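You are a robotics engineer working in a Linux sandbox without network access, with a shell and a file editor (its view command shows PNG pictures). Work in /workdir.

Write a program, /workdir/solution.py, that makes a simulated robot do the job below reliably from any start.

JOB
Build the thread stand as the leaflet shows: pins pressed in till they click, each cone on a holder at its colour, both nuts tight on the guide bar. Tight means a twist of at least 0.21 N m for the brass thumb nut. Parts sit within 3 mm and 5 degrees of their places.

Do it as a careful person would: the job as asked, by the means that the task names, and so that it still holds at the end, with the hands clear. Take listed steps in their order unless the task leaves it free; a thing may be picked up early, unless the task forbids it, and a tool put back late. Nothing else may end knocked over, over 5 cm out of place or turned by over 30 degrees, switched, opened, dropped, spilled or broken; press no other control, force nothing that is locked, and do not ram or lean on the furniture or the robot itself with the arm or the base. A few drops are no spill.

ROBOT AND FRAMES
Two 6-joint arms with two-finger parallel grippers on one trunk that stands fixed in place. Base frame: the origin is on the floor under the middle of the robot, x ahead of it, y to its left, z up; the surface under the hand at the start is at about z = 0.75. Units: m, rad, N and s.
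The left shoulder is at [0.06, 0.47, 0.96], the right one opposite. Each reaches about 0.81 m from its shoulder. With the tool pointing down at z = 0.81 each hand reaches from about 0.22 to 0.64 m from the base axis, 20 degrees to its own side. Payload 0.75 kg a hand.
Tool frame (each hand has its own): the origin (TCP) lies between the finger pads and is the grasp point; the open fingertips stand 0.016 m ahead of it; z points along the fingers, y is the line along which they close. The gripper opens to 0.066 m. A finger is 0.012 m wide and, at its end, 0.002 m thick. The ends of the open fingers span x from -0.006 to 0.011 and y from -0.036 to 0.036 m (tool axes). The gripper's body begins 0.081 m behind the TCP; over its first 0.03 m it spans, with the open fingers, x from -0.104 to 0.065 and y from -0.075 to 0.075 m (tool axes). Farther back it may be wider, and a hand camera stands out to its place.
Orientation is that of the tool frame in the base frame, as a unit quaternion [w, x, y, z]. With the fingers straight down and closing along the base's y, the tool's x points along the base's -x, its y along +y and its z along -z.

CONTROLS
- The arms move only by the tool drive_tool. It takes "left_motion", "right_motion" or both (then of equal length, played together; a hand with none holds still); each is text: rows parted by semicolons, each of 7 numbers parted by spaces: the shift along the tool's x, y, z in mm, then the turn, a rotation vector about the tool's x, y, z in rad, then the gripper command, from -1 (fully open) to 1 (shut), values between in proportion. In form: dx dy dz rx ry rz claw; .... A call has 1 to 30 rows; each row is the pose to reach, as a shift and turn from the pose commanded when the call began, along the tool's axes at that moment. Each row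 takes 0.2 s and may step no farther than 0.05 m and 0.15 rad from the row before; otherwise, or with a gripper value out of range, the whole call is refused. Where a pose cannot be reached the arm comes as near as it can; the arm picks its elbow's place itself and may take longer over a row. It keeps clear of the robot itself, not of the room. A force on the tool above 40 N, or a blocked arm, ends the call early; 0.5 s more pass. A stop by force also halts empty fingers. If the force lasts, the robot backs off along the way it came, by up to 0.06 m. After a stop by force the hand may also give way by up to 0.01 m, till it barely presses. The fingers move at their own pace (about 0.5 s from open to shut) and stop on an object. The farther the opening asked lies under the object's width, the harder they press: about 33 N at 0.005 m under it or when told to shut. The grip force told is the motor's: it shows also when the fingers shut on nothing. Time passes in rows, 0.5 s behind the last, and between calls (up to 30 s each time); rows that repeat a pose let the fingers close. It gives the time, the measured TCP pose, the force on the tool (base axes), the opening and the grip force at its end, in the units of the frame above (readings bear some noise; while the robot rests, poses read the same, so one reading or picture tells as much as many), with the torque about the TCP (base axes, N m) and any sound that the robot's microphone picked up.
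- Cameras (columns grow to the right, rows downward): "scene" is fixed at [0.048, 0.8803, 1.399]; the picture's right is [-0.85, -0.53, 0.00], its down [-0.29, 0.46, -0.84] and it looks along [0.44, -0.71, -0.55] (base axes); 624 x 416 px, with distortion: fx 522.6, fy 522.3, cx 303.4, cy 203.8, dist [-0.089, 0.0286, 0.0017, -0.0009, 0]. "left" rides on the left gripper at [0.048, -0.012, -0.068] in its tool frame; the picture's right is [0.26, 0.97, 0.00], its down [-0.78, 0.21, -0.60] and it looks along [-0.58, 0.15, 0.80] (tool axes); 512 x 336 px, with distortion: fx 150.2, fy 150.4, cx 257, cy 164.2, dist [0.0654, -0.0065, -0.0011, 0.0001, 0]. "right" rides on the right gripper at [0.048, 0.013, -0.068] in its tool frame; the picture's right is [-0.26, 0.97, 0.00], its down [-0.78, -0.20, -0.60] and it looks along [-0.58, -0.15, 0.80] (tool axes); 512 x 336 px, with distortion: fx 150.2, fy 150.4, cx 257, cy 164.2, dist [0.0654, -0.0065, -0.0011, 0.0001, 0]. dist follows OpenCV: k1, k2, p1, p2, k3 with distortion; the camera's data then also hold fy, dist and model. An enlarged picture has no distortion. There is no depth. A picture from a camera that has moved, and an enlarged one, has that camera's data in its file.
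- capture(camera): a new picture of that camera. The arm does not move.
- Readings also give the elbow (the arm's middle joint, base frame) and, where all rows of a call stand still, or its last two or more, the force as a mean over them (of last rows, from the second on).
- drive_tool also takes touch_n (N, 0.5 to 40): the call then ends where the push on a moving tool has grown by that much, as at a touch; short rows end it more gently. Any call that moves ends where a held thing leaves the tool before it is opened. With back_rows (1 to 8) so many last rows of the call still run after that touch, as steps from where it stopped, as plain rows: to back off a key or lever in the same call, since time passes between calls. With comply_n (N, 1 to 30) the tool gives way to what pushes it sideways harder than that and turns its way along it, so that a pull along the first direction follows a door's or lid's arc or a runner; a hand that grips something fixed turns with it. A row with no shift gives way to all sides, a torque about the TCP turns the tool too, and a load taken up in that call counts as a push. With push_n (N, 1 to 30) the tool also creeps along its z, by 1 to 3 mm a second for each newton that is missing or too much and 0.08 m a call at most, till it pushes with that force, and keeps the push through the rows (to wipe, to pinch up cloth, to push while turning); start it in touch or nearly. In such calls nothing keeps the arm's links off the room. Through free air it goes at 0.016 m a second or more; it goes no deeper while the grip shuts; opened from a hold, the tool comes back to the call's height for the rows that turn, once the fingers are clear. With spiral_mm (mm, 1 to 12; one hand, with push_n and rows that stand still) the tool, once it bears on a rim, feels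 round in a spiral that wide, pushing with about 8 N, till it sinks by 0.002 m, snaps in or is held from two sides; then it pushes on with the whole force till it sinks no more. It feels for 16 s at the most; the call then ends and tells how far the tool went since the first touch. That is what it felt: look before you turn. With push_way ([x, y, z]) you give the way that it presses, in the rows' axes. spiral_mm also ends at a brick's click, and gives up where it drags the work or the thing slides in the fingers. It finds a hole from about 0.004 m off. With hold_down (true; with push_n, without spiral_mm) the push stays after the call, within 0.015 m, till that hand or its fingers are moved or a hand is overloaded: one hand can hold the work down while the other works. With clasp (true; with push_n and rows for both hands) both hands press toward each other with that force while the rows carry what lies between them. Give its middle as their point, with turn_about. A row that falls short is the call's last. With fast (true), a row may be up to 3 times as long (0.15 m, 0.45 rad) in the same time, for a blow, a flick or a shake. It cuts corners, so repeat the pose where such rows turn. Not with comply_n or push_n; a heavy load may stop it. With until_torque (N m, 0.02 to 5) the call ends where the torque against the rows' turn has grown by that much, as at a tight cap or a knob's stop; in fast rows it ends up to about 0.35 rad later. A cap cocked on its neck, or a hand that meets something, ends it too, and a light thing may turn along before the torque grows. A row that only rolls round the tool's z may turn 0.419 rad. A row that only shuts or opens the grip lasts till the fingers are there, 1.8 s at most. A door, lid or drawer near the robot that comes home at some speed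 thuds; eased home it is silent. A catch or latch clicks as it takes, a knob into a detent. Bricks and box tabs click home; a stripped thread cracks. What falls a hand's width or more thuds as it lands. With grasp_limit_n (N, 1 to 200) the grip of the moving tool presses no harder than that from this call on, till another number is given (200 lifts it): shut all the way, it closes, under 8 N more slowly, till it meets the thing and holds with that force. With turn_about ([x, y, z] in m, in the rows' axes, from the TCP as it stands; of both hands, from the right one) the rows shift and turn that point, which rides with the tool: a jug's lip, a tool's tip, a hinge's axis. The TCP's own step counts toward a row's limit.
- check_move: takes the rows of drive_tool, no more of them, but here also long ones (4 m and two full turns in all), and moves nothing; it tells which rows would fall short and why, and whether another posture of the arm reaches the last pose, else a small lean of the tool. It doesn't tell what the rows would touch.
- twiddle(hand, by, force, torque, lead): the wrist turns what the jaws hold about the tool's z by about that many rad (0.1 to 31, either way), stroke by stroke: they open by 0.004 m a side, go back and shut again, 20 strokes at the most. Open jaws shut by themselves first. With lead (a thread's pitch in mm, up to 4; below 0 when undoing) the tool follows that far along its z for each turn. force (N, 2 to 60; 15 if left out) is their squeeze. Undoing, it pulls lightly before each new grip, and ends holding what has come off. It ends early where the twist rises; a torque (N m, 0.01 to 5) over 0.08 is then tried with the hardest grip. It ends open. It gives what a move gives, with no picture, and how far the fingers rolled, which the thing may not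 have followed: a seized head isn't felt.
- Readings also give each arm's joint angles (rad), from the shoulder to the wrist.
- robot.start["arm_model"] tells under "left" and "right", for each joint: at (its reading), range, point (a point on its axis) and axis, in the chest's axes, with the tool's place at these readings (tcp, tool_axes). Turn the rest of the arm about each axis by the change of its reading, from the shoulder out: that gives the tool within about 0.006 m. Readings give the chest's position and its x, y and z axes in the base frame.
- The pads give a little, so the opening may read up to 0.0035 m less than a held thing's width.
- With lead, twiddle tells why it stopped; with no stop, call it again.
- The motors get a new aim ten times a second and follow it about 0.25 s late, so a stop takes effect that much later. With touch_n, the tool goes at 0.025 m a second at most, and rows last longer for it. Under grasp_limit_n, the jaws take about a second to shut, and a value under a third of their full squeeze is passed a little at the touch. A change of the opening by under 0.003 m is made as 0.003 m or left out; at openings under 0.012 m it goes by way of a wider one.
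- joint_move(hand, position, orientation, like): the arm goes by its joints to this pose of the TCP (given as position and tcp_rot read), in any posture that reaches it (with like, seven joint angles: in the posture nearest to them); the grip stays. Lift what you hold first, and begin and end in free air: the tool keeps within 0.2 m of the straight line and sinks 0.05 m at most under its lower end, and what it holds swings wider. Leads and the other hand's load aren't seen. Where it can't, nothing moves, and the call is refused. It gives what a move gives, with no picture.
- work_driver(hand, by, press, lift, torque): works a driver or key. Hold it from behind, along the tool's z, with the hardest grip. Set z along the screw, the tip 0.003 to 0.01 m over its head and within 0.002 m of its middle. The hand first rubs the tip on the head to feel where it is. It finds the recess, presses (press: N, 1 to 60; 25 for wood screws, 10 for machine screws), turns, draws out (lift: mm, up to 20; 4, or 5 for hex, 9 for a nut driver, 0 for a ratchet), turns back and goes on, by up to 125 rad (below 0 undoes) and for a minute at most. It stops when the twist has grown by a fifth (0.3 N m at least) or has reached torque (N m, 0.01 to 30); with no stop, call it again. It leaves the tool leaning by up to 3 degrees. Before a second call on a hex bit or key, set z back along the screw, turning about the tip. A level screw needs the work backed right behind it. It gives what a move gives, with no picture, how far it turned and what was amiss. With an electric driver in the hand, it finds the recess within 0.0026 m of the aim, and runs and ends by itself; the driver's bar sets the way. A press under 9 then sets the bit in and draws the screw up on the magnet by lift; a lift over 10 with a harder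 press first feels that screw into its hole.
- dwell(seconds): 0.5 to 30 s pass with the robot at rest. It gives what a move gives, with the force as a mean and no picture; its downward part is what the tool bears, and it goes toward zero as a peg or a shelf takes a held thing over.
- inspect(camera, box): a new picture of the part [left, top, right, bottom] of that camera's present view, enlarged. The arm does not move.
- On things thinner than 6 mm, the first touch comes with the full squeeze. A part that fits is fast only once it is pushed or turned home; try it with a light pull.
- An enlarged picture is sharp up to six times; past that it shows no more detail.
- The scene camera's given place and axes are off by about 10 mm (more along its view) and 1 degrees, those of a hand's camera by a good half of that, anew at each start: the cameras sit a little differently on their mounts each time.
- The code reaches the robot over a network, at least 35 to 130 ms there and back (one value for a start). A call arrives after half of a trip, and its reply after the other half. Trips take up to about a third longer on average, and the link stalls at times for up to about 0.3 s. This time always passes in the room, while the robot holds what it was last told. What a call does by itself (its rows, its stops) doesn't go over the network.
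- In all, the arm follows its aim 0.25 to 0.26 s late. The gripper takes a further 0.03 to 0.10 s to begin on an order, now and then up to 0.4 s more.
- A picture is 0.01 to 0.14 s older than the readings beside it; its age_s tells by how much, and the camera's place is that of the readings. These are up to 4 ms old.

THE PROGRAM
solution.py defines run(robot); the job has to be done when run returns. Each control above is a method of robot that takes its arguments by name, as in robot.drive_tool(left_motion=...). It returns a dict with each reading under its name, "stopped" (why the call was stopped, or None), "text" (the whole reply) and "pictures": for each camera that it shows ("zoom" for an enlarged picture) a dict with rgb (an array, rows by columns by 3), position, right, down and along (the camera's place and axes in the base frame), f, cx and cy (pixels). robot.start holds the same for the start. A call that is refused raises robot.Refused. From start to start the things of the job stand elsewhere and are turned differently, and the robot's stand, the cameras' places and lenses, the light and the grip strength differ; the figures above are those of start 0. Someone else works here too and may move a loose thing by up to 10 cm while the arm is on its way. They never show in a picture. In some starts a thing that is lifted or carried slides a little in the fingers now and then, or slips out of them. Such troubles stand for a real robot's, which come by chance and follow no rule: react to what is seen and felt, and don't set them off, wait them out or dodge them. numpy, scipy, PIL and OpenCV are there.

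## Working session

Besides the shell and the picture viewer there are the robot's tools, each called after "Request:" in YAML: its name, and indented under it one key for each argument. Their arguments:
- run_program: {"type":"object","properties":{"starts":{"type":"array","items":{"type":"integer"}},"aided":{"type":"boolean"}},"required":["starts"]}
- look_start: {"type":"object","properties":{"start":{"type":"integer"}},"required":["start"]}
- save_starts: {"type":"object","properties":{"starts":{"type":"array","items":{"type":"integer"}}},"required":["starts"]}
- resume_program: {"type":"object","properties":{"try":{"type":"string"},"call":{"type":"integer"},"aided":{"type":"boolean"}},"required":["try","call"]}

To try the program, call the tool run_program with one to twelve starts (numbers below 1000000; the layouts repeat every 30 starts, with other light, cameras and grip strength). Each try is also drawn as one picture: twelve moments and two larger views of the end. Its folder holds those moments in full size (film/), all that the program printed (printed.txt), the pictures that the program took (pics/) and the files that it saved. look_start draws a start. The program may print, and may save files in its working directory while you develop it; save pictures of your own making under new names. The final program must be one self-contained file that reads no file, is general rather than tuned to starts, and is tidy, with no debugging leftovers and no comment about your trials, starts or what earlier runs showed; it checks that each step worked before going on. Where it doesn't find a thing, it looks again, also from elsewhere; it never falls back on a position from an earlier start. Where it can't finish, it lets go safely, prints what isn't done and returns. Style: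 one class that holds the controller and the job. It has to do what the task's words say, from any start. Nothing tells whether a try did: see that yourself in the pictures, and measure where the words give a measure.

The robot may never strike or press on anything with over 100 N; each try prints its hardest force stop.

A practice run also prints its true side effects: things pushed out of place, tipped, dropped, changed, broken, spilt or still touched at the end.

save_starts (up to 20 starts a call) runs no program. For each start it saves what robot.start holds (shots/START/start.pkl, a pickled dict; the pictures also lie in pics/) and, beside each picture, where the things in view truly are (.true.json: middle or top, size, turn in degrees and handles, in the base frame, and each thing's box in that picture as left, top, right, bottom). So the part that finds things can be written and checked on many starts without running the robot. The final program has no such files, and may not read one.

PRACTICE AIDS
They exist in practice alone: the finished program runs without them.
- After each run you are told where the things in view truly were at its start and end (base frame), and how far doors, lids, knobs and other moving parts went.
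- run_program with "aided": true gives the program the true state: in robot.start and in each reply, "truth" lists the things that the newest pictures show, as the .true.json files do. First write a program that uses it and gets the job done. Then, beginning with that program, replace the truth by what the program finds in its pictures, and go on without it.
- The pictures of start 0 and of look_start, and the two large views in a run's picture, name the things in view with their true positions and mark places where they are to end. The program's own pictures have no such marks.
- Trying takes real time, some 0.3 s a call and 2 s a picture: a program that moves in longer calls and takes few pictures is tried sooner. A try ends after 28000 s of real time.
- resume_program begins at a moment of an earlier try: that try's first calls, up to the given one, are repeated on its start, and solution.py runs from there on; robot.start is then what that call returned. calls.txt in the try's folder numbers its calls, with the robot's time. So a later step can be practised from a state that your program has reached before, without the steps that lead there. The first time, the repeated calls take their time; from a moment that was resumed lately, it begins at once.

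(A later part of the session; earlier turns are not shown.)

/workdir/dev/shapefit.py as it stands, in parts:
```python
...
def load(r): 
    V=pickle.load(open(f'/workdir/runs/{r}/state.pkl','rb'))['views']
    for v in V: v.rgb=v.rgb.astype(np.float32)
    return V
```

```bash
cd /workdir && cat src/c_plan.py src/e_base.py src/f_job.py
```

```text
    # ---------------------------------------------------------------- planning

    @staticmethod
    def posture(arm, tools):
        """For poses of the tool: how awkward each is (inf if out of reach), the elbow and the wrist."""
        fingers, closing = tools[:, :3, 2], tools[:, :3, 1]
        shoulder, wrist = arm.points[1], tools[:, :3, 3] - HAND_LENGTH * fingers
        span = np.linalg.norm(wrist - shoulder, axis=1)
        way, across = unit(wrist - shoulder), unit(np.cross(UP, wrist - shoulder))
        along = (UPPER_ARM ** 2 - FOREARM ** 2 + span ** 2) / (2 * span)
        rise = np.sqrt(np.maximum(UPPER_ARM ** 2 - along ** 2, 0))
        elbow = shoulder + way * along[:, None] + np.cross(way, across) * rise[:, None]
        forearm = unit(wrist - elbow)
        hinge = unit(np.cross(forearm, fingers))
        bend = np.arccos(np.clip((forearm * fingers).sum(1), -1, 1))
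        roll = np.arccos(np.clip((hinge * across).sum(1), -1, 1))
        twist = np.arccos(np.clip((hinge * closing).sum(1), -1, 1))
        cost = (np.maximum(span - 0.55, 0) / 0.035) ** 2 + (np.maximum(0.6 - bend, 0) / 0.25) ** 2
        cost += 0.3 * roll ** 2 + 0.08 * twist ** 2 + (np.maximum(0.25 - span, 0) / 0.05) ** 2
        possible = (span < 0.592) & (span > 0.16) & (bend > 0.25) & (bend < 2.08) & (roll < 1.7) & (twist < 2.8)
        return np.where(possible, cost, np.inf), elbow, wrist

    def balls(self, but=()):
        """What stands about, as balls."""
        found = [moved_balls(self.base @ pose(place=socket * [1, 1, 0]), BALLS["socket"])
                 for socket in SOCKETS if self.base is not None and "base" not in but]
        for part in self.parts:
            if not any(part is other for other in but) and part.pose is not None and not self.is_held(part):
                found.append(moved_balls(part.pose, BALLS[part.kind]))
        return np.vstack([np.zeros((0, 4)), *found])

    def is_held(self, part):
        return any(arm.held is part for arm in self.arms.values())

    def slabs(self):
        blocks = ROBOT_BODY + self.fixtures
        if self.base is not None:
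            blocks.append(slab(self.base, -1000 * PLATE[:2], 1000 * PLATE))
        return blocks

    def clearance(self, arm, tools, gap, balls, load=None):
        """How far arm, gripper and the balls of its load stay from everything, at each pose."""
        boxes, slabs = gripper_boxes(gap), self.slabs()
        _, elbow, wrist = self.posture(arm, tools)
        corners = np.stack([boxes[:, [i, j, k], [0, 1, 2]] for i in (0, 1) for j in (0, 1) for k in (0, 1)], 1)
        corners = np.einsum("nij,mj->nmi", tools[:, :3, :3], corners.reshape(-1, 3)) + tools[:, None, :3, 3]
        room = slab_distance(slabs, corners).min(1) + 0.004
        near = np.linalg.norm(balls[None, :, :3] - tools[:, None, :3, 3], axis=2).min(0) < 0.3
        if near.any():
            local = np.einsum("nji,nmj->nmi", tools[:, :3, :3], balls[None, near, :3] - tools[:, None, :3, 3])
            for low, high in boxes:
                room = np.minimum(room, (box_distance(local, low, high) - balls[near, 3]).min(1))
        carried = np.stack([np.c_[wrist + (elbow - wrist) * t, np.full(len(tools), 0.04)]
                            for t in np.linspace(0, 1, 8)], 1)
        if load is not None:
            held = np.einsum("nij,mj->nmi", tools[:, :3, :3], load[:, :3]) + tools[:, None, :3, 3]
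            carried = np.hstack([carried, np.dstack([held, np.tile(load[:, 3], (len(tools), 1))])])
        room = np.minimum(room, (slab_distance(slabs, carried[..., :3]) - carried[..., 3]).min(1))
        if len(balls):
            apart = cdist(carried[..., :3].reshape(-1, 3), balls[:, :3]) - balls[:, 3]
            room = np.minimum(room, (apart.min(1).reshape(len(tools), -1) - carried[..., 3]).min(1))
        return room

    def raised(self, arm, tool, z):
        """The tool lifted to z, and drawn towards the shoulder as far as its reach demands."""
        lifted = shifted(tool, UP * max(z - tool[2, 3], 0))
        span = apply(lifted, (0, 0, -HAND_LENGTH)) - arm.points[1]
        limit = max(np.linalg.norm(apply(tool, (0, 0, -HAND_LENGTH)) - arm.points[1]), 0.575)
        spare = np.sqrt(max(limit ** 2 - span[2] ** 2, 0.01)) - np.linalg.norm(span[:2])
        return shifted(lifted, unit(span * [1, 1, 0]) * min(spare, 0))

    @staticmethod
    def sweep(arm, start, goal, step):
        """Poses from start to goal that swing round the shoulder and keep the wrist within its range."""
        ends = []
        for tool in (start, goal):
            wrist = apply(tool, (0, 0, -HAND_LENGTH)) - arm.points[1]
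            azimuth, (yaw, pitch, roll) = np.arctan2(wrist[1], wrist[0]), tool_angles(tool)
            ends.append(np.array([azimuth, np.linalg.norm(wrist[:2]), wrist[2], wrap(yaw - azimuth), pitch, roll]))
        turn = abs(ends[1][0] + ends[1][3] - ends[0][0] - ends[0][3]) + np.abs(ends[1] - ends[0])[4:].sum()
        count = int(np.ceil(max(np.linalg.norm(goal[:3, 3] - start[:3, 3]) / step, turn / 0.1, 1)))
        path = []
        for t in eased(count + 1):
            azimuth, radius, height, yaw, pitch, roll = ends[0] + t * (ends[1] - ends[0])
            rot = Rotation.from_euler("ZYX", [azimuth + yaw, -pitch, roll]).as_matrix() @ DOWN
            wrist = arm.points[1] + [radius * np.cos(azimuth), radius * np.sin(azimuth), height]
            path.append(pose(rot, wrist + HAND_LENGTH * rot[:, 2]))
        return path

    def route(self, arm, goal, step):
        """The lowest way to goal, up, across and down, that is clear of everything."""
        start, part = self.tool(arm), arm.held
        balls = self.balls([part])
        load = None if part is None else moved_balls(arm.in_hand, BALLS[part.kind])
        best, lowest = None, min(start[2, 3], goal[2, 3])
        if np.linalg.norm((goal - start)[:2, 3]) > 0.06:
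            lowest = max(lowest, SAFE_HEIGHT + (0.016 if part is None else max(arm.in_hand[2, 3], 0.016)))
        for z in lowest + np.arange(0, 0.3, 0.025):
            high_start, high_goal = self.raised(arm, start, z), self.raised(arm, goal, z)
            across = self.sweep(arm, high_start, high_goal, step)
            path = np.array([start, *self.line(start, high_start, step), *across, *self.line(high_goal, goal, step)])
            checked = np.array([blend(a, b, t) for a, b in zip(path, path[1:]) for t in (0, 0.5)] + [goal])
            room = self.clearance(arm, checked, self.gap(arm), balls, load)
            from_ends = [np.linalg.norm(checked[:, :2, 3] - end[:2, 3], axis=1) for end in (start, goal)]
            wanted = np.minimum.reduce([room[0] + 0.4 * from_ends[0] - 0.004, room[-1] + 0.4 * from_ends[1] - 0.004,
                                        np.full(len(room), 0.03)])
            lack = (wanted - room).max() + 0.01 * np.isinf(self.posture(arm, path)[0][1:-1]).mean()
            if best is None or lack < best[0] - 0.001:
                best = lack, path
            if lack <= 0:
                break
        return best

    def travel(self, arm, goal, alone=True):
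        """Goes to a pose through free air; if alone, with the other arm out of the way."""
        if alone:
            self.park(self.arms[HANDS[arm.hand == "left"]])
        lack, path = self.route(arm, goal, 0.03)
        if lack > 0.028:
            raise Setback(f"the {arm.hand} arm has no clear way to {np.round(goal[:3, 3], 3)}")
        arm.parked = False
        self.follow(arm, path[1:])
        self.note_rest(arm)

    def park(self, arm):
        if not arm.parked:
            self.travel(arm, pose(hand_rotation(-0.1 * arm.side, 0.3), (0.37, 0.42 * arm.side, 1.08)), alone=False)
            arm.parked = True

    def tool_costs(self, arm, tools, gap, balls, rise):
        """What it costs to bring the tool down by rise to each of these poses."""
        above = tools.copy()
        above[:, 2, 3] += rise
        cost = np.maximum(self.posture(arm, tools)[0], self.posture(arm, above)[0])
        barred = (tools[:, 2, 2] > -0.4) | (np.abs(tools[:, 2, 1]) > 0.45) | (tools[:, 1, 3] * arm.side < -0.29)
        cost += 12 * tools[:, 2, 1] ** 2 + np.where(barred, np.inf, 0)
        chosen = np.flatnonzero(np.isfinite(cost))
        if len(chosen):
            room = self.clearance(arm, tools[chosen], gap, balls)
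            cost[chosen] += (np.maximum(0.018 - room, 0) / 0.009) ** 2 + np.where(room < -0.006, np.inf, 0)
        return cost

    def clear_of_robot(self, arm, tool, gap):
        """Asks the robot whether it would bring the tool this near to its own body."""
        if tool[0, 3] > 0.32:
            return True
        if arm.aim is None:
            self.guess_aim(arm)
        angles, rows = self.motor_angles(arm) + arm.offsets, [np.zeros(6)]
        way = self.sweep(arm, self.tool(arm), self.raised(arm, tool, 1.0), 0.1)
        for target in (*way[::-3][::-1], shifted(tool, (-0.002, 0, -0.002))):
            angles = self.solve(arm, target, angles)
            if angles is None:
                return False
            row = to_twist(inverse(arm.aim) @ self.chain(arm, angles - arm.offsets)[0])
            other_way = np.r_[row[:3], row[3:] - 2 * np.pi * unit(row[3:])]
            rows.append(min(row, other_way, key=lambda twist: np.linalg.norm(twist[3:] - rows[-1][3:])))
        return "robot's body" not in self.robot.check_move(**self.rows(arm, rows[1:], gap))["text"]

    def grasp_costs(self, part, stop):
        """What it costs to hold a part at a stop, by arm, hold and turn."""
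        kind, (grasps, effort), balls = KINDS[part.kind], GRASPS[part.kind], self.balls([part])
        tools, costs = stop.pose @ grasps.reshape(-1, 4, 4), []
        for arm in self.arms.values():
            cost = self.tool_costs(arm, tools, kind.opening, balls, kind.rise if stop.seat is None else kind.depth + 0.02)
            if stop.seat is not None and part.kind in ("pin", "mast"):
                mouth = apply(stop.pose, UP * (kind.depth + 0.003))
                cost += 4 * in_the_way((tools @ arm.nominal_mount)[:, :3, 3], mouth, self.balls([part, "base"]))
            costs.append(cost.reshape(grasps.shape[:2]) + effort[:, None] / 2)
        costs = np.array(costs)
        if stop.seat is not None:
            costs[:, len(HOLDS[part.kind]):] = np.inf
        if stop.pose is not part.pose:
            costs[:, :, kind.spins:] = np.inf
        return costs

    def table_room(self, but=()):
        """For each cell of the GRID, how far the bare table reaches round it; below zero where it is not bare."""
        cells, balls = level_grid(TABLE), self.balls(but)
        free = self.free.copy()
        if "base" not in but:
            free &= box_distance(apply(inverse(self.base), cells), -PLATE, PLATE) > 0
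        for ball in balls:
            free &= np.linalg.norm(GRID - ball[:2], axis=2) > ball[3]
        free = np.pad(free, 1)
        return (ndimage.distance_transform_edt(free) - ndimage.distance_transform_edt(~free))[1:-1, 1:-1] * CELL

    def seat_stop(self, kind, seat):
        return SimpleNamespace(pose=self.base @ pose(place=SEATS[kind][seat]), seat=seat)

    def way_stops(self, part, goal):
        """Where a part may be put down on its way, to be taken anew."""
        if part.kind in ("pin", "mast"):
            taken = [goal.seat] + [other.seat for other in self.parts if other.kind == part.kind]
            return [self.seat_stop(part.kind, seat) for seat in range(len(SEATS[part.kind])) if seat not in taken]
        room, stops = self.table_room([part]), []
        room[(GRID[..., 0] < 0.25) | (GRID[..., 0] > 0.52) | (np.abs(GRID[..., 1]) > 0.6)] = 0
        for _ in range(12):
            spot = GRID.reshape(-1, 2)[room.argmax()]
            if room.max() > (0.16 if part.kind == "bar" else 0.04):
                stops.append(resting(part.kind, 0, heading(goal.pose), spot))
            if room.max() > 0.06 and tilt_of(part.pose) > 0.5 and len(stops) < 45:
                stops += [resting(part.kind, RESTS[part.kind][1], yaw, spot) for yaw in np.arange(8) * np.pi / 4]
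            room[np.linalg.norm(GRID - spot, axis=2) < 0.07] = 0
        return [SimpleNamespace(pose=place, seat=None) for place in stops]

    def plan_leg(self, part, goal):
        """The first leg of the cheapest way of a part to its seat, or None."""
        stops = [SimpleNamespace(pose=part.pose, seat=None), goal]
        costs = [self.grasp_costs(part, stop) for stop in stops]
        grasps, opening = GRASPS[part.kind][0], KINDS[part.kind].opening
        for _ in range(80):
            best = np.array(costs).min(3).reshape(len(stops), -1)
            legs = (best[:, None] + best).min(2) + 3
            if legs[0, 1] > 8 and len(stops) == 2 and self.way_stops(part, goal):
                stops += self.way_stops(part, goal)
                costs += [self.grasp_costs(part, stop) for stop in stops[2:]]
                continue
            onward = np.where(np.arange(len(stops)) == 1, 0, np.inf)
            for _ in range(3):
                onward[2:] = np.minimum(onward, (legs + onward).min(1))[2:]
            to = (legs[0] + onward).argmin()
            if np.isinf(legs[0, to] + onward[to]):
                break
            hand, hold = divmod((best[0] + best[to]).argmin(), len(grasps))
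            arm, (take, put) = self.arms[HANDS[hand]], (costs[k][hand, hold].argmin() for k in (0, to))
            for k, spin in ((0, take), (to, put)):
                if not self.clear_of_robot(arm, stops[k].pose @ grasps[hold, spin], opening):
                    costs[k][hand, hold, spin] = np.inf
                    break
            else:
                square = grasps[hold, take % KINDS[part.kind].spins]
                return SimpleNamespace(cost=legs[0, to] + onward[to], arm=arm, grasp=grasps[hold, take], square=square,
                                       seat=stops[to].seat, pose=stops[to].pose @ grasps[hold, put] @ inverse(square))
        return None

    # ---------------------------------------------------------------- moving the base within easy reach

    def strain(self, places):
        """How hard the arms have to stretch to build on the base at each of some places (x, y, yaw)."""
        holes, sockets = spots_on(places, HOLES), spots_on(places, SOCKETS)

        def reaching(spots, easy, width):
            near = (np.maximum(0.255 - spots[..., 0], 0) / 0.02) ** 2
            return [near + (np.maximum(np.linalg.norm(spots - arm.points[1, :2], axis=-1) - easy, 0) / width) ** 2
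                    for arm in self.arms.values()]

        total = reaching(sockets.mean(1), 0.53, 0.035)[1]
        for spots, easy, width in ((holes, 0.58, 0.04), (sockets, 0.57, 0.03)):
            left, right = reaching(spots, easy, width)
            total += np.minimum(right, 3 + (left + right).min(1, keepdims=True) + left).sum(1)
        left, right = reaching(holes, 0.57, 0.04)
        total += 2 * np.minimum(left, 1.5 + right).sum(1)
        left, right = reaching(sockets, 0.49, 0.02)
        return total + np.minimum(right, 1 + left).sum(1)

    def best_station(self):
        """The best place for the base that it can be drawn to over the bare table."""
        here, room = np.array([*self.base[:2, 3], heading(self.base)]), self.table_room(["base"])
        outline = box_edge((0, 0, 0), PLATE, (12, 6), margin=0)[:, :3]

        def least_room(places):
            cells = (spots_on(places, outline) - GRID[0, 0]) / CELL
            return ndimage.map_coordinates(room, np.moveaxis(cells, -1, 0), order=1).min(1) - CELL / 2

        places = np.array([here, *product(np.arange(0.26, 0.47, 0.01), np.arange(-0.16, 0.22, 0.01),
                                          here[2] + np.radians(np.arange(-90, 91, 7.5)))])
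        cost = self.strain(places) + 1.5 * (places - here)[:, 2] ** 2 + 3 * np.linalg.norm((places - here)[:, :2], axis=1)
        cost[1:] += (1 if len(self.stations) == 1 else 3) + (np.maximum(0.022 - least_room(places[1:]), 0) / 0.008) ** 2
        cost[1:][spots_on(places[1:], outline)[..., 0].min(1) < 0.19] = np.inf
        for t in np.linspace(0.1, 1, 10):
            wanted = min(least_room(here[None])[0] - 0.003 + 0.012 * t, 0.008)
            cost[1:][least_room(here + t * (places[1:] - here)) < wanted] = np.inf
        for k in np.argsort(cost)[:300:4]:
            holds = None if k == 0 else self.socket_holds(flat_pose(*places[k]))
            if k == 0 or holds is not None:
                return flat_pose(*places[k]), holds
        return self.base, None

    def socket_holds(self, goal):
        """For each arm a hold on a socket that serves all the way of the base to goal, or None."""
        grasps, effort = GRASPS["socket"]
        balls, kind, options = self.balls(["base"]), KINDS["socket"], []
        for arm, socket in product(self.arms.values(), SOCKETS):
            holds = pose(place=socket) @ grasps.reshape(-1, 4, 4)
            way = np.array([blend(self.base, goal, t) @ holds for t in np.linspace(0, 1, 5)])
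            cost = self.tool_costs(arm, way.reshape(-1, 4, 4), kind.opening, balls, kind.rise).reshape(5, -1).max(0)
            pull = apply(goal, socket) - apply(self.base, socket)
            cost += np.repeat(effort, kind.spins) + 20 * np.abs(np.cross(way[2, :, :3, 1], pull)[:, 2])
            options.append((cost.min(), holds[cost.argmin()]))
        pair = min(options[::3], options[1:3], key=lambda pair: pair[0][0] + pair[1][0])
        return [hold for _, hold in pair] if pair[0][0] + pair[1][0] < 16 else None

    def drag_base(self, goal, holds):
        """Draws the base over the table by both sockets."""
        arms, kind = list(self.arms.values()), KINDS["socket"]
        for arm, hold in zip(arms, holds):
            arm.opening = kind.opening
            self.travel(arm, self.hover(arm, self.base @ hold, SAFE_HEIGHT + 0.018), alone=arm is arms[0])
            self.review(self.see_base(arm, apply(self.base, hold[:3, 3])))
            self.move(arm, self.hover(arm, self.base @ hold, TABLE + 0.085), self.base @ hold, step=0.02)
            self.grip(arm, 0)
            if not self.grips(arm, "socket"):
                raise Setback("the fingers have missed a socket of the base")
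        way = self.line(flattened(self.base), shifted(goal, 0.005 * unit((goal - flattened(self.base))[:3, 3])), 0.012)
        self.play(arms, [self.lead(arm, [place @ hold for place in way]) for arm, hold in zip(arms, holds)])
        self.set_base(goal)
        for arm in arms:
            self.let_go(arm, kind.opening, 0.08)

    def find_base(self):
        """Finds the base anew with both cameras."""
        moved = True
        for arm in reversed(self.arms.values()):
            seen = 0
            for outlook in ((0.3, 0.25, 0.94), (-0.7, 0.45, 0.92), (1.2, 0.2, 1.0), (-0.2, 0.1, 1.04), (0.6, 0.5, 1.08)):
                if seen < 2 and self.sight_base(self.look_at(arm, self.base[:2, 3], *outlook), moved):
                    seen, moved = seen + 1, False
        if moved:
            raise Unfinished("the base is not to be found")
        self.base_lost = False

    def place_base(self):
        """Brings the base to where both arms can build on it."""
        for _ in range(3):
            goal, holds = self.best_station()
            if holds is None:
                return
            try:
                self.drag_base(goal, holds)
            except Setback:
                self.recover()
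            self.find_base()

    # ---------------------------------------------------------------- the job

    def recover(self):
        """After a setback: notes what the fingers have lost, and lifts the hands clear."""
        for arm in self.arms.values():
            if arm.held is not None and not self.grips(arm, arm.held.kind):
                self.lose(arm.held, self.tool(arm)[:3, 3])
                arm.held = None
            if arm.parked:
                continue
            if arm.held is None:
                self.grip(arm, min(self.gap(arm) + 0.02, OPEN))
            with suppress(Setback):
                self.move(arm, self.raised(arm, self.tool(arm), min(self.tool(arm)[2, 3] + 0.08, 1.06)), step=0.015)

    def put_away(self, arm):
        """Puts what a hand holds down on a bare spot of the table."""
        room = np.minimum(self.table_room(), 0.06) - 0.05 * np.linalg.norm(GRID - (0.4, 0.25 * arm.side), axis=2)
        place = flat_pose(*GRID.reshape(-1, 2)[room.argmax()], heading(self.tool(arm) @ arm.in_hand))
        self.set_down(arm, place)

    def mount(self, arm, seat, index, final):
        """Puts the held part into a seat, to stay there if final."""
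        part = arm.held
        enter = {"pin": self.enter_pin, "mast": self.enter_mast, "bar": self.enter_bar}.get(part.kind, self.enter_over)
        enter(arm, seat)
        clicked = part.kind == "pin" and final and self.push_pin(arm, seat)
        if part.kind not in ("pin", "nut"):
            self.lower(arm, seat)
        self.let_go(arm, KINDS[part.kind].opening, 0.042 if part.kind != "mast" else 0.095)
        part.seat, part.done = index, clicked
        if part.kind in ("pin", "nut"):
            part.pose = self.base @ shifted(seat, UP * (0 if clicked else 0.006))
        else:
            part.pose = self.base @ seat
            part.done = self.sits_well(arm, part, seat) and final

    def sits_well(self, arm, part, seat):
        """Looks whether a part that has been let go sits in its seat."""
        self.see_base(arm, part.pose[:3, 3])
        self.locate(arm, part, 0.002)
        off = inverse(self.base @ seat) @ part.pose
        return np.linalg.norm(off[:2, 3]) < 0.0025 + 0.002 * (part.kind != "cone") and off[2, 3] < 0.004 and tilt_of(off) < 0.06

    def next_part(self, kind, index):
        """The part that is easiest to bring to a seat."""
        parts = [part for part in self.parts if part.kind == kind and not part.done
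                 and (kind != "cone" or part.colour == THREADS[index])]
        put = self.grasp_costs(parts[0], self.seat_stop(kind, index)).min(2)

        def ease(part):
            take = self.grasp_costs(part, SimpleNamespace(pose=part.pose, seat=None)).min(2)
            return part.seat != index, part.seat is None, min((take + put).min(), 20 + take.min())

        return min(parts, key=ease)

    def advance(self, kind, index):
        """Does the next thing towards filling a seat."""
        part = self.next_part(kind, index)
        if kind == "pin" and part.seat == index:
            return self.press_pin(part)
        if kind == "nut" and part.seat == index:
            self.tighten(part, pose(place=SEATS[kind][index]))
            part.done = True
            return
        leg = self.plan_leg(part, self.seat_stop(kind, index))
        if leg is None:
            if kind in ("holder", "cone") and part.seat is None:
                self.lose(part)
            raise Setback(f"a {kind} is out of reach")
        seat = inverse(self.base) @ leg.pose
        self.take(part, leg)
        for tries_left in (2, 1, 0):
            try:
                if leg.seat is None:
                    return self.set_down(leg.arm, leg.pose)
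                return self.mount(leg.arm, seat, leg.seat, leg.seat == index)
            except Setback:
                self.recover()
                if leg.arm.held is None:
                    return
                if not tries_left:
                    self.put_away(leg.arm)

    def fill(self, kind, index):
        """Fills one seat, putting right what goes wrong on the way."""
        for _ in range(12):
            try:
                if self.base_lost:
                    self.find_base()
                self.find_lost()
                self.advance(kind, index)
            except Setback:
                self.recover()
            if any(part.done and part.kind == kind and part.seat == index for part in self.parts):
                return
        raise Unfinished(f"a {kind} could not be fitted")

    def build(self):
        self.survey()
        self.place_base()
        for kind, seats in SEATS.items():
            side = 1 if kind in ("holder", "cone") else -1
            for index in np.argsort(side * apply(self.base, seats)[:, 1]):
                self.fill(kind, index)
        for arm in self.arms.values():
            self.park(arm)
```

```bash
cd /workdir && cat dev/t_common.py dev/full.py dev/t_run.py; cat sumlog.sh; grep -n "" runs/040_start48/log.txt | sed -n '40,175p' | cut -c1-260
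```

```text
    # ---- dev only
    def log(self,*a):
        print(f"{self.reading['time']:.0f} c{self.ncalls}",*a,file=LOG,flush=True)
    def state(self,arm,msg='',ref=None):
        t=self.tool(arm); L=self.reading; h=arm.hand
        if ref is None: s=f'{_r(t[:3,3]*1000)}'
        else: s=f'err {_r((t[:3,3]-ref[:3,3])*1000)} {_r(np.degrees(rotvec(t[:3,:3]@ref[:3,:3].T)))}'
        self.log(msg,s,'F',_r(self.force(arm),0),'gap',L[h+'_finger_gap'])
    def keep(self,v,tag='',**kw):
        n=self.nkept=getattr(self,'nkept',0)+1
        import pickle,os; os.makedirs('k',exist_ok=True)
        def cp(v):
            d={k:x for k,x in v.__dict__.items() if k not in('distances','fingers','rgb','colours','picture','arm')}
            return SimpleNamespace(**d,hand=v.arm.hand if hasattr(v,'arm') else 'scene',jpg=cv2.imencode('.jpg',v.rgb.astype(np.uint8),[1,97,cv2.IMWRITE_JPEG_SAMPLING_FACTOR,cv2.IMWRITE_JPEG_SAMPLING_FACTOR_444])[1])
        V=v if isinstance(v,list) else [v]
        pickle.dump(dict(views=[cp(u) for u in V],tag=tag,**kw),open(f'k/{n}.pkl','wb')); return n
    def scene(self,P,half=52,tag='scene'):
        st=self.robot.start['pictures']['scene']
        v=SimpleNamespace(f=st['f'],fy=st['fy'],cx=st['cx'],cy=st['cy'],dist=st['dist'],pose=self.read_camera(st))
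        u=project(v,np.array(P)); u=np.clip(u,[half,half*.66],[624-half,416-half*.66])
        p=self.robot.inspect(camera='scene',box=[int(x) for x in (u[0]-half,u[1]-half*.66,u[0]+half,u[1]+half*.66)])['pictures']['zoom']
        return self.keep(SimpleNamespace(rgb=p['rgb'].astype(np.float32),f=p['f'],fy=p['f'],cx=p['cx'],cy=p['cy'],dist=np.zeros(5),pose=self.read_camera(p)),tag)
    def checkpoint(self):
        import pickle,os; os.makedirs('cp',exist_ok=True)
        d={k:v for k,v in self.__dict__.items() if k not in('robot','reading')}
        d['sightings']=[(SimpleNamespace(**{k:x for k,x in v.__dict__.items() if k not in('distances','fingers','rgb','colours','picture')}),f,i) for v,f,i in self.sightings]
        pickle.dump(d,open(f'cp/{self.ncalls}.pkl','wb'))
        print(self.ncalls,self.reading['time'],*self.reading['left_position'],*self.reading['right_position'],file=open('cp/index','a'),flush=True)
    def of(self,kind): return [p for p in self.parts if p.kind==kind]
def main(s,R,Lf):
    if not s.parts: s.survey()
    if not any(p.seat is not None for p in s.parts): s.place_base()
    for kind, seats in SEATS.items():
        side = 1 if kind in ("holder", "cone") else -1
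        for index in np.argsort(side * apply(s.base, seats)[:, 1]):
            if not any(p.done and p.kind==kind and p.seat==index for p in s.parts): s.fill(kind, index)
        if kind==globals().get('STOP'): break
    for arm in s.arms.values(): s.park(arm)

def _r(a,n=1): return '['+' '.join(f'{x:.{n}f}' for x in np.ravel(a))+']'
def _P(P): return 'None' if P is None else f'{_r(P[:3,3]*1000)} ax {_r(np.degrees(P[:2,2]))} yaw {np.degrees(heading(P)):.0f}'
_fit=fit_shape; _fitb=fit_base; S=None; LOG=None
def fit_shape(views,shape,guess,frame,spread,balls=(),**kw):
    f=_fit(views,shape,guess,frame,spread,balls,**kw); kind=[k for k in SHAPES if SHAPES[k] is shape][0]
    if views and sys._getframe(1).f_code.co_name!='find':
        n=S.keep(list(views),kind,fit=(kind,guess,frame,spread,np.array(balls,np.float32),f))
        S.log(f'      #{n} {kind}',_P(f.pose),f'sh {f.share:.2f} n {f.count:.0f} st {f.strain:.1f} mv',_r((f.pose[:3,3]-guess[:3,3])*1000))
    return f
def fit_base(view,guess,frame,spread,reaches,balls=()):
    f=_fitb(view,guess,frame,spread,reaches,balls); n=S.keep(view,'base',base=(guess,frame,spread,reaches,np.array(balls,np.float32),f))
    S.log(f'      #{n} base n {f.count} sh {f.share:.2f} mv',_r(to_twist(inverse(frame)@f.pose@inverse(guess)@frame)*[1000,1000,1000,57,57,57])); return f
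def _wrap(name,before=None,after=None):
    old=getattr(ThreadStandBuilder,name)
    def new(self,*a,**k):
        if before: before(self,*a,**k)
        r=old(self,*a,**k)
        if after: after(self,r,*a,**k)
        return r
    setattr(ThreadStandBuilder,name,new)
def _say(s,*a): s.log(*a); print(f"{s.reading['time']:.0f} c{s.ncalls}",*a)
_wrap('move',after=lambda s,r,arm,*T,**k: s.state(arm,'    move',T[-1]))
_wrap('travel',after=lambda s,r,arm,T,*a,**k: s.state(arm,f'    travel {arm.hand} {_r(T[:3,3],3)} {_r(np.degrees(tool_angles(T)),0)}',T))
_wrap('grip',after=lambda s,r,arm,*T,**k: s.state(arm,'    grip'))
_wrap('peck',after=lambda s,r,arm,T,d: s.state(arm,f'   peck {r*1000:.1f}',T))
_wrap('advance',before=lambda s,k,i: (s.checkpoint(),s.log('ADVANCE',k,i)))
_wrap('place_base',before=lambda s: (s.checkpoint(),[s.log(' part',p.kind,p.colour,_P(p.pose)) for p in s.parts],s.log('base',_P(s.base))),after=lambda s,r: s.log('BASE',_P(s.base)))
_wrap('best_station',after=lambda s,r: s.log('STATION',_P(r[0]),r[1] and [_r(np.degrees(tool_angles(s.base@h)),0) for h in r[1]]))
_wrap('plan_leg',after=lambda s,r,p,g: s.log(' LEG',p.kind,_P(p.pose),r and f'cost {r.cost:.1f} {r.arm.hand} grasp {r.grasp[2,3]*1000:.0f} {_r(np.degrees(tool_angles(p.pose@r.grasp)),0)} to {r.seat} {_P(r.pose)}'))
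_wrap('sits_well',after=lambda s,r,arm,p,seat: s.log('  SITS',p.kind,r,_P(inverse(s.base@seat)@p.pose)))
_wrap('push_pin',after=lambda s,r,arm,seat: s.state(arm,f'  PUSH {r}',s.holding(arm,s.base@seat)))
_wrap('find',after=lambda s,r,v,kind,col,*a: s.log('  FIND',kind,col,[_P(p) for p in r]))
_wrap('calibrate',after=lambda s,r: s.log('   calib',_P(s.base)))
_wrap('call',after=lambda s,r,c,**k: (lambda e: e and s.log('   reply',c,e))([l for l in r['text'].split('\n') if not l.startswith(('left_','right_','chest','time')) and 'joints allow' not in l]))
def _init(self,*a):
    Exception.__init__(self,*a); _say(S,'!!',type(self).__name__,*a)
Unfinished.__init__=_init
class _Counter:
    def __init__(s,robot,start): s._r=robot; s.start=start; s.Refused=robot.Refused
    def __getattr__(s,name):
        f=getattr(s._r,name)
        def g(**k): S.ncalls+=1; return f(**k)
        return g
import sys
def run(robot):
    global S,LOG
    import time,traceback,pickle; t0=time.time(); np.set_printoptions(suppress=True,linewidth=200); LOG=open('log.txt','w')
    now=start=robot.start
    global RESUME
    if now['time']>0.5:
        import glob
        for f in sorted(glob.glob('/workdir/runs/*/cp/index')):
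            for l in open(f):
                c,t,*p=map(float,l.split())
                if abs(t-now['time'])<0.3 and np.abs(np.r_[now['left_position'],now['right_position']]-p).max()<0.003: RESUME=(f.split('/')[3],int(c))
        print('resume',RESUME)
    if 'RESUME' in globals(): start=pickle.load(open(f'/workdir/runs/{RESUME[0]}/start.pkl','rb'))
    pickle.dump(start,open('start.pkl','wb'))
    S=s=ThreadStandBuilder(_Counter(robot,start)); s.ncalls=0
    if 'RESUME' in globals():
        s.__dict__.update(pickle.load(open(f'/workdir/runs/{RESUME[0]}/cp/{RESUME[1]}.pkl','rb'))); s.reading=now; s.nbad=0
        if 'left_position' not in now: s.reading=start; s.call('dwell',seconds=0.5)
    try: main(s,s.arms['right'],s.arms['left'])
    except Exception as e: print(repr(e) if isinstance(e,(Unfinished,KeyError)) else traceback.format_exc()[-600:]); s.log(traceback.format_exc())
    s.checkpoint(); print('done',[int(sum(p.done for p in s.of(k))) for k in SEATS],'wall',int(time.time()-t0),'cpu',int(time.process_time()),'sim',s.reading['time'])
#!/bin/bash
grep -h '!!\|LEG\|SITS\|STATION\|BASE\|LOSE\|FIND\|reply' runs/$1/log.txt | grep -v snap | sed 's/ ax \[-\?0.0 -\?0.0\]//g; s/\.[0-9]\([] ]\)/\1/g' | cut -c1-170
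40:956 c656    peck 6.1 err [-0.7 -1.2 -6.1] [-0.1 -0.3 0.2] F [1 0 -3] gap 0.0251
41:956 c657       #267 nut [313.5 63.7 965.6] ax [-0.4 0.3] yaw -133 sh 0.86 n 97 st 0.9 mv [-0.5 -0.8 -0.3]
42:957 c658     move err [-0.5 -0.6 -0.1] [0.1 -0.1 0.0] F [6 11 1] gap 0.0251
43:959 c659     grip [312.9 64.6 986.1] F [4 8 -0] gap 0.0461
44:960 c660     move err [-1.0 1.1 2.8] [0.2 -0.2 -0.0] F [0 2 -3] gap 0.0461
45:960 c660 ADVANCE nut 0
46:964 c661     travel right [0.370 -0.420 1.080] [6 17 0] err [-1.4 -0.0 -0.2] [-0.0 -0.2 0.1] F [5 2 1] gap 0.0461
47:969 c662     travel left [0.316 0.065 1.021] [-90 -0 0] err [0.7 -1.0 2.6] [-0.1 -0.4 -0.2] F [6 -9 2] gap 0.0456
48:969 c663       #268 base n 73 sh 0.85 mv [-0.4 0.5 -0.1 0.3 -0.1 -0.1]
49:969 c664       #269 nut [314.9 66.4 965.3] ax [-0.1 -0.2] yaw -133 sh 0.88 n 165 st 0.7 mv [-0.8 0.4 -0.6]
50:971 c665     move err [-0.1 -0.7 0.4] [-0.2 -0.0 0.2] F [3 -4 0] gap 0.0456
51:1034 c666    reply twiddle ['fingers rolled: 11.083', 'strokes: 6']
52:1035 c667     move err [0.2 -1.9 1.6] [-0.3 -0.0 -0.5] F [-2 2 -4] gap 0.0654
53:1037 c668    reply drive_tool ['left hand out of reach, approached as far as the arm can: row 7 (row 7: joint 6 at its end (1 is at the shoulder); short by 0.002 m and 0.105 rad)']
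54:1037 c668 !! Setback a move was cut short: out of reach
55:1038 c669     grip [318.0 66.2 1010.8] F [2 -4 -0] gap 0.0654
56:1040 c670     move err [-0.5 -0.9 -1.6] [0.3 -0.3 -0.1] F [-5 9 -4] gap 0.0654
57:1040 c670 ADVANCE nut 0
58:1056 c673     travel left [0.315 0.066 1.019] [90 -0 0] err [0.6 -0.8 -2.3] [0.1 -0.2 -0.1] F [6 -10 2] gap 0.0464
59:1056 c674       #270 base n 44 sh 0.81 mv [0.9 -0.9 0.5 -0.2 -0.1 0.0]
60:1056 c675       #271 nut [314.9 67.8 963.8] ax [-0.2 0.7] yaw -133 sh 0.87 n 166 st 1.3 mv [-1.1 1.2 -1.1]
61:1058 c676     move err [-1.0 -1.0 0.6] [0.0 0.2 -0.1] F [5 -8 2] gap 0.0464
62:1059 c677     move err [-0.8 -0.6 -2.0] [0.0 0.1 -0.1] F [5 -9 0] gap 0.0464
63:1059 c678     move err [-0.3 -0.0 -0.0] [0.3 -0.0 -0.1] F [0 -0 -4] gap 0.0464
64:1106 c679    reply twiddle ['fingers rolled: 5.236', 'strokes: 2', 'stopped: the grip shut on nothing']
65:1107 c680     move err [3.4 -1.9 -3.4] [-0.1 -0.4 0.1] F [-1 1 -2] gap 0.066
66:1114 c682     travel left [0.315 0.068 1.018] [90 -0 0] err [1.8 -2.1 -10.3] [0.4 0.4 -0.2] F [-2 4 -2] gap 0.046
67:1114 c683       #272 base n 33 sh 0.66 mv [3.5 0.9 0.9 0.0 -0.5 -0.4]
68:1114 c684       #273 nut [320.1 67.3 963.0] ax [-0.4 0.7] yaw -135 sh 0.85 n 160 st 1.3 mv [1.5 -0.5 -0.2]
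69:1116 c685     move err [-0.9 0.4 0.8] [0.0 -0.1 0.1] F [5 -8 2] gap 0.046
70:1116 c686     move err [-0.1 -0.3 1.2] [-0.2 -0.2 0.1] F [-5 7 -2] gap 0.046
71:1178 c687    reply twiddle ['fingers rolled: 12.566', 'strokes: 8']
72:1179 c688     move err [-2.9 3.5 3.4] [0.0 -0.0 -0.1] F [1 -2 -3] gap 0.066
73:1181 c689    reply drive_tool ['left hand out of reach, approached as far as the arm can: row 9 (row 9: joint 6 at its end (1 is at the shoulder); short by 0.002 m and 0.105 rad)']
74:1181 c689 !! Setback a move was cut short: out of reach
75:1182 c690     grip [320.1 67.2 1011.8] F [-3 5 -2] gap 0.066
76:1184 c691     move err [-0.9 0.5 -0.1] [-0.1 0.2 -0.1] F [-5 9 -4] gap 0.066
77:1184 c691 ADVANCE nut 0
78:1200 c694     travel left [0.320 0.067 1.017] [90 -0 0] err [-1.0 0.1 2.5] [-0.4 -0.3 -0.1] F [3 -4 1] gap 0.046
79:1200 c695       #274 base n 41 sh 0.72 mv [0.4 -0.5 0.8 -0.2 0.1 -0.6]
80:1200 c696       #275 nut [320.2 67.2 961.4] ax [-0.0 1.1] yaw -135 sh 0.87 n 164 st 1.2 mv [-2.1 0.4 -0.6]
81:1202 c697     move err [-0.6 0.2 -1.1] [0.2 0.1 -0.1] F [1 -1 2] gap 0.046
82:1253 c698    reply twiddle ['fingers rolled: 8.378', 'strokes: 3', 'stopped: the grip shut on nothing']
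83:1255 c699     move err [2.5 -2.4 10.8] [-1.7 -1.1 0.3] F [1 0 -4] gap 0.0659
84:1261 c701     travel left [0.320 0.067 1.015] [90 -0 0] err [0.7 1.6 1.6] [0.0 -0.4 0.4] F [1 -0 -3] gap 0.0458
85:1261 c702       #276 base n 42 sh 0.81 mv [0.3 0.1 0.5 -0.1 0.1 -0.2]
86:1261 c703       #277 nut [320.3 67.1 960.0] ax [-0.2 1.0] yaw -136 sh 0.86 n 161 st 0.8 mv [0.1 0.5 -0.1]
87:1263 c704     move err [-0.7 -0.0 -1.4] [0.1 0.1 0.0] F [0 -0 3] gap 0.0458
88:1264 c705     move err [-0.2 0.1 -1.6] [0.3 -0.0 -0.1] F [1 2 -3] gap 0.0458
89:1311 c706    reply twiddle ['fingers rolled: 3.962', 'strokes: 4', 'stopped: the twist at the wrist rose to the torque asked for']
90:1312 c707     move err [-1.6 2.2 -4.8] [0.7 0.6 0.0] F [0 0 -4] gap 0.066
91:1330 c711     travel left [0.320 0.067 1.014] [90 -0 0] err [-1.4 -0.3 -5.2] [0.8 0.4 -0.1] F [6 -9 2] gap 0.046
92:1330 c712       #278 base n 24 sh 0.53 mv [4.2 1.4 -0.5 0.3 -0.8 0.1]
93:1330 c713       #279 nut [332.4 66.0 959.8] ax [-0.6 0.6] yaw -136 sh 0.86 n 151 st 4.5 mv [8.1 -2.3 1.8]
94:1330 c713 ADVANCE nut 1
95:1330 c714  LEG nut [271.1 -436.5 758.0] ax [0.0 0.0] yaw -96 cost 5.6 right grasp 21 [9 -0 0] to 1 [332.7 -203.7 958.1] ax [-0.8 -0.3] yaw -14
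96:1336 c715     travel left [0.370 0.420 1.080] [-6 17 -0] err [-1.3 -0.6 -2.4] [0.5 0.5 0.1] F [4 -2 3] gap 0.046
97:1338 c716     travel right [0.271 -0.436 0.896] [9 -0 0] err [-0.9 0.6 0.0] [0.1 -0.2 -0.2] F [1 -1 3] gap 0.0461
98:1338 c718       #280 nut [276.2 -441.6 758.1] ax [0.2 -0.3] yaw -96 sh 0.92 n 166 st 1.6 mv [5.1 -5.1 0.1]
99:1339 c719     move err [-1.3 0.1 1.3] [0.2 0.1 -0.0] F [1 1 3] gap 0.0461
100:1339 c720       #281 nut [277.0 -441.7 758.1] ax [0.1 -0.3] yaw -96 sh 0.86 n 162 st 0.5 mv [0.8 -0.1 -0.0]
101:1341 c721     move err [-1.2 -0.4 0.6] [0.2 -0.0 0.1] F [1 1 3] gap 0.0461
102:1342 c722     move err [1.0 0.0 -0.6] [-0.0 -0.1 0.0] F [-3 -1 1] gap 0.0461
103:1343 c723     move err [0.3 -0.1 0.0] [-0.0 0.3 0.0] F [4 -0 -4] gap 0.0461
104:1344 c724     grip [277.0 -441.5 779.1] F [3 0 -1] gap 0.0251
105:1346 c725     move err [-0.8 -0.9 -0.2] [-0.4 0.2 0.0] F [-1 -1 -6] gap 0.0251
106:1346 c726       #282 nut [276.7 -442.8 788.5] ax [0.3 0.3] yaw -95 sh 0.89 n 111 st 1.1 mv [1.0 -0.2 0.6]
107:1352 c727     travel right [0.332 -0.204 1.025] [90 0 -1] err [0.9 -0.2 -0.4] [-0.1 0.1 -0.1] F [-4 -4 -3] gap 0.0251
108:1352 c728       #283 base n 70 sh 0.69 mv [-4.3 -3.1 -0.0 -0.4 0.7 -2.4]
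109:1352 c729       #284 nut [333.4 -205.6 1003.2] ax [-0.6 -0.0] yaw -13 sh 0.90 n 113 st 1.1 mv [0.1 -1.6 -0.6]
110:1352 c730       #285 stud [327.4 -205.9 972.0] ax [0.7 0.4] yaw -91 sh 0.75 n 42 st 2.1 mv [-4.2 -0.2 0.1]
111:1354 c731     move err [-0.2 0.5 -1.5] [-0.2 0.0 -0.1] F [0 1 2] gap 0.0251
112:1357 c732    peck 6.0 err [-0.3 -0.2 -6.0] [-0.2 -0.1 0.1] F [2 1 7] gap 0.0251
113:1357 c733       #286 nut [327.0 -206.0 966.3] ax [-0.1 0.4] yaw -16 sh 0.88 n 109 st 0.7 mv [-0.2 0.3 0.2]
114:1358 c734     move err [-0.0 -0.0 -0.0] [0.1 0.1 0.0] F [0 -0 5] gap 0.0251
115:1359 c735     grip [326.2 -205.6 986.0] F [1 1 3] gap 0.0461
116:1361 c736     move err [-0.1 -0.4 1.1] [0.3 -0.2 -0.0] F [1 0 -4] gap 0.0461
117:1361 c736 ADVANCE nut 1
118:1362 c737     travel right [0.332 -0.206 1.021] [90 -0 0] err [-1.2 -0.7 -0.0] [-0.0 0.1 -0.1] F [0 0 3] gap 0.0461
119:1362 c738       #287 base n 61 sh 0.70 mv [-0.6 0.1 0.1 -0.0 0.0 -0.4]
120:1362 c739       #288 nut [326.8 -205.7 966.2] ax [-0.0 0.2] yaw -16 sh 0.90 n 171 st 1.1 mv [-1.3 1.4 0.1]
121:1363 c740     move err [-0.7 -0.9 -0.9] [0.0 0.1 0.1] F [1 0 3] gap 0.0461
122:1364 c741     move err [0.1 1.0 0.9] [-0.1 -0.2 0.1] F [-4 -4 -2] gap 0.0461
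123:1365 c742     move err [-0.4 0.4 0.4] [-0.3 -0.0 0.1] F [3 4 2] gap 0.0461
124:1428 c743    reply twiddle ['fingers rolled: 19.024', 'strokes: 7']
125:1429 c744     move err [2.0 2.4 2.1] [0.1 0.1 -0.3] F [1 1 -4] gap 0.066
126:1440 c747     travel right [0.327 -0.206 1.020] [90 -0 0] err [0.3 2.5 0.7] [-0.3 0.1 -0.2] F [-4 -4 -2] gap 0.046
127:1440 c748       #289 base n 63 sh 0.75 mv [-0.0 0.0 0.2 -0.0 0.0 0.0]
128:1440 c749       #290 nut [326.9 -206.5 963.3] ax [0.0 -0.0] yaw -16 sh 0.90 n 169 st 1.1 mv [0.3 -0.7 -2.0]
129:1441 c750     move err [0.5 0.7 -0.6] [-0.1 0.1 0.2] F [-1 -0 3] gap 0.046
130:1515 c751    reply twiddle ['fingers rolled: 12.741', 'strokes: 5']
131:1516 c752     move err [-0.8 0.5 5.8] [0.9 -0.6 -0.1] F [0 1 -2] gap 0.0654
132:1526 c755     travel right [0.327 -0.206 1.017] [90 -0 0] err [-2.6 1.7 3.3] [0.3 -0.3 -0.1] F [4 5 2] gap 0.0464
133:1526 c756       #291 base n 68 sh 0.78 mv [-0.2 0.1 0.3 -0.0 -0.0 0.0]
134:1526 c757       #292 nut [326.6 -205.9 961.4] ax [0.0 0.2] yaw -17 sh 0.90 n 170 st 0.9 mv [-0.0 0.6 -1.0]
135:1528 c758     move err [-2.1 -0.2 1.7] [0.0 0.1 0.1] F [0 -0 3] gap 0.0464
136:1528 c759     move err [0.1 0.5 2.4] [0.1 -0.5 0.2] F [-3 -3 -1] gap 0.0464
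137:1529 c760     move err [-0.1 0.7 0.1] [0.2 -0.0 -0.1] F [-1 -0 -0] gap 0.0464
138:1617 c761    reply twiddle ['fingers rolled: 7.4', 'strokes: 6', 'stopped: the twist at the wrist rose to the torque asked for']
139:1618 c762     move err [1.5 -0.9 3.7] [0.4 -0.2 -0.2] F [1 1 -3] gap 0.066
140:1623 c764     travel right [0.327 -0.206 1.015] [90 -0 0] err [0.9 -0.1 4.3] [0.2 -0.2 -0.5] F [-0 -0 -3] gap 0.046
141:1623 c765       #293 base n 66 sh 0.77 mv [1.0 0.0 0.7 0.0 0.0 0.2]
142:1623 c766       #294 nut [327.8 -206.4 960.5] ax [-0.1 0.2] yaw -17 sh 0.87 n 164 st 0.9 mv [0.2 -0.4 -0.3]
143:1628 c767     travel right [0.370 -0.420 1.080] [6 17 0] err [-0.1 -0.5 0.6] [-0.2 -0.3 -0.0] F [4 2 3] gap 0.046
```

```bash
cd /workdir && ls runs/040_start48 runs | head -80; grep -n "twiddle" runs/040_start48/calls.txt | cut -c1-400; python3 - <<'E'
import pickle,numpy as np
s=pickle.load(open('runs/040_start48/start.pkl','rb'))
for h in ('left','right'):
    m=s['arm_model'][h]; print(h,np.round(m['range'],2).tolist(),np.round(m['axis'],2).tolist(),np.round(m['at'],2))
E
```

```text
runs:
003_start0
004_start1
005_start0
006_start18
007_start18
008_start18
008_start5
009_start18
010_start18
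011_start18
012_start18
013_start18
014_start18
015_start18
016_start18
017_start18
018_start18
019_start18
020_start18
021_start18
022_start18
023_start18
024_start18
025_start18
026_start18
027_start18
028_start18
029_start18
030_start18
031_start18
032_start18
033_start18
034_start18
035_start0
035_start11
035_start14
035_start3
037_start18
038_start32
038_start36
038_start45
038_start48
039_start48
040_start48

runs/040_start48:
calls.txt
cp
film
film.png
k
log.txt
pics
printed.txt
solution.py
start.pkl
666:666 1034.1 s twiddle
679:679 1105.9 s twiddle
687:687 1177.5 s twiddle
698:698 1253.2 s twiddle
706:706 1310.8 s twiddle
743:743 1428.1 s twiddle
751:751 1514.7 s twiddle
761:761 1617.0 s twiddle
left [[-3.05, 3.05], [-1.82, 1.22], [0.0, 0.0], [0.03, 3.11], [-3.05, 3.05], [-1.83, 2.2], [-3.05, 3.05]] [[0.0, 0.0, -1.0], [0.87, 0.49, 0.0], [0.0, 0.0, 0.0], [0.87, 0.49, 0.0], [-0.49, 0.86, -0.12], [0.87, 0.49, -0.0], [0.01, -0.01, 1.0]] [1.05 0.26 0.   1.19 0.   1.71 1.05]
right [[-3.05, 3.05], [-1.82, 1.22], [0.0, 0.0], [0.03, 3.11], [-3.05, 3.05], [-1.83, 2.2], [-3.05, 3.05]] [[0.0, 0.0, 1.0], [-0.67, 0.74, 0.0], [0.0, 0.0, 0.0], [-0.67, 0.74, 0.0], [0.74, 0.67, -0.11], [-0.67, 0.74, 0.0], [-0.01, -0.01, -1.0]] [0.73 0.23 0.   1.46 0.   1.47 0.73]
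```

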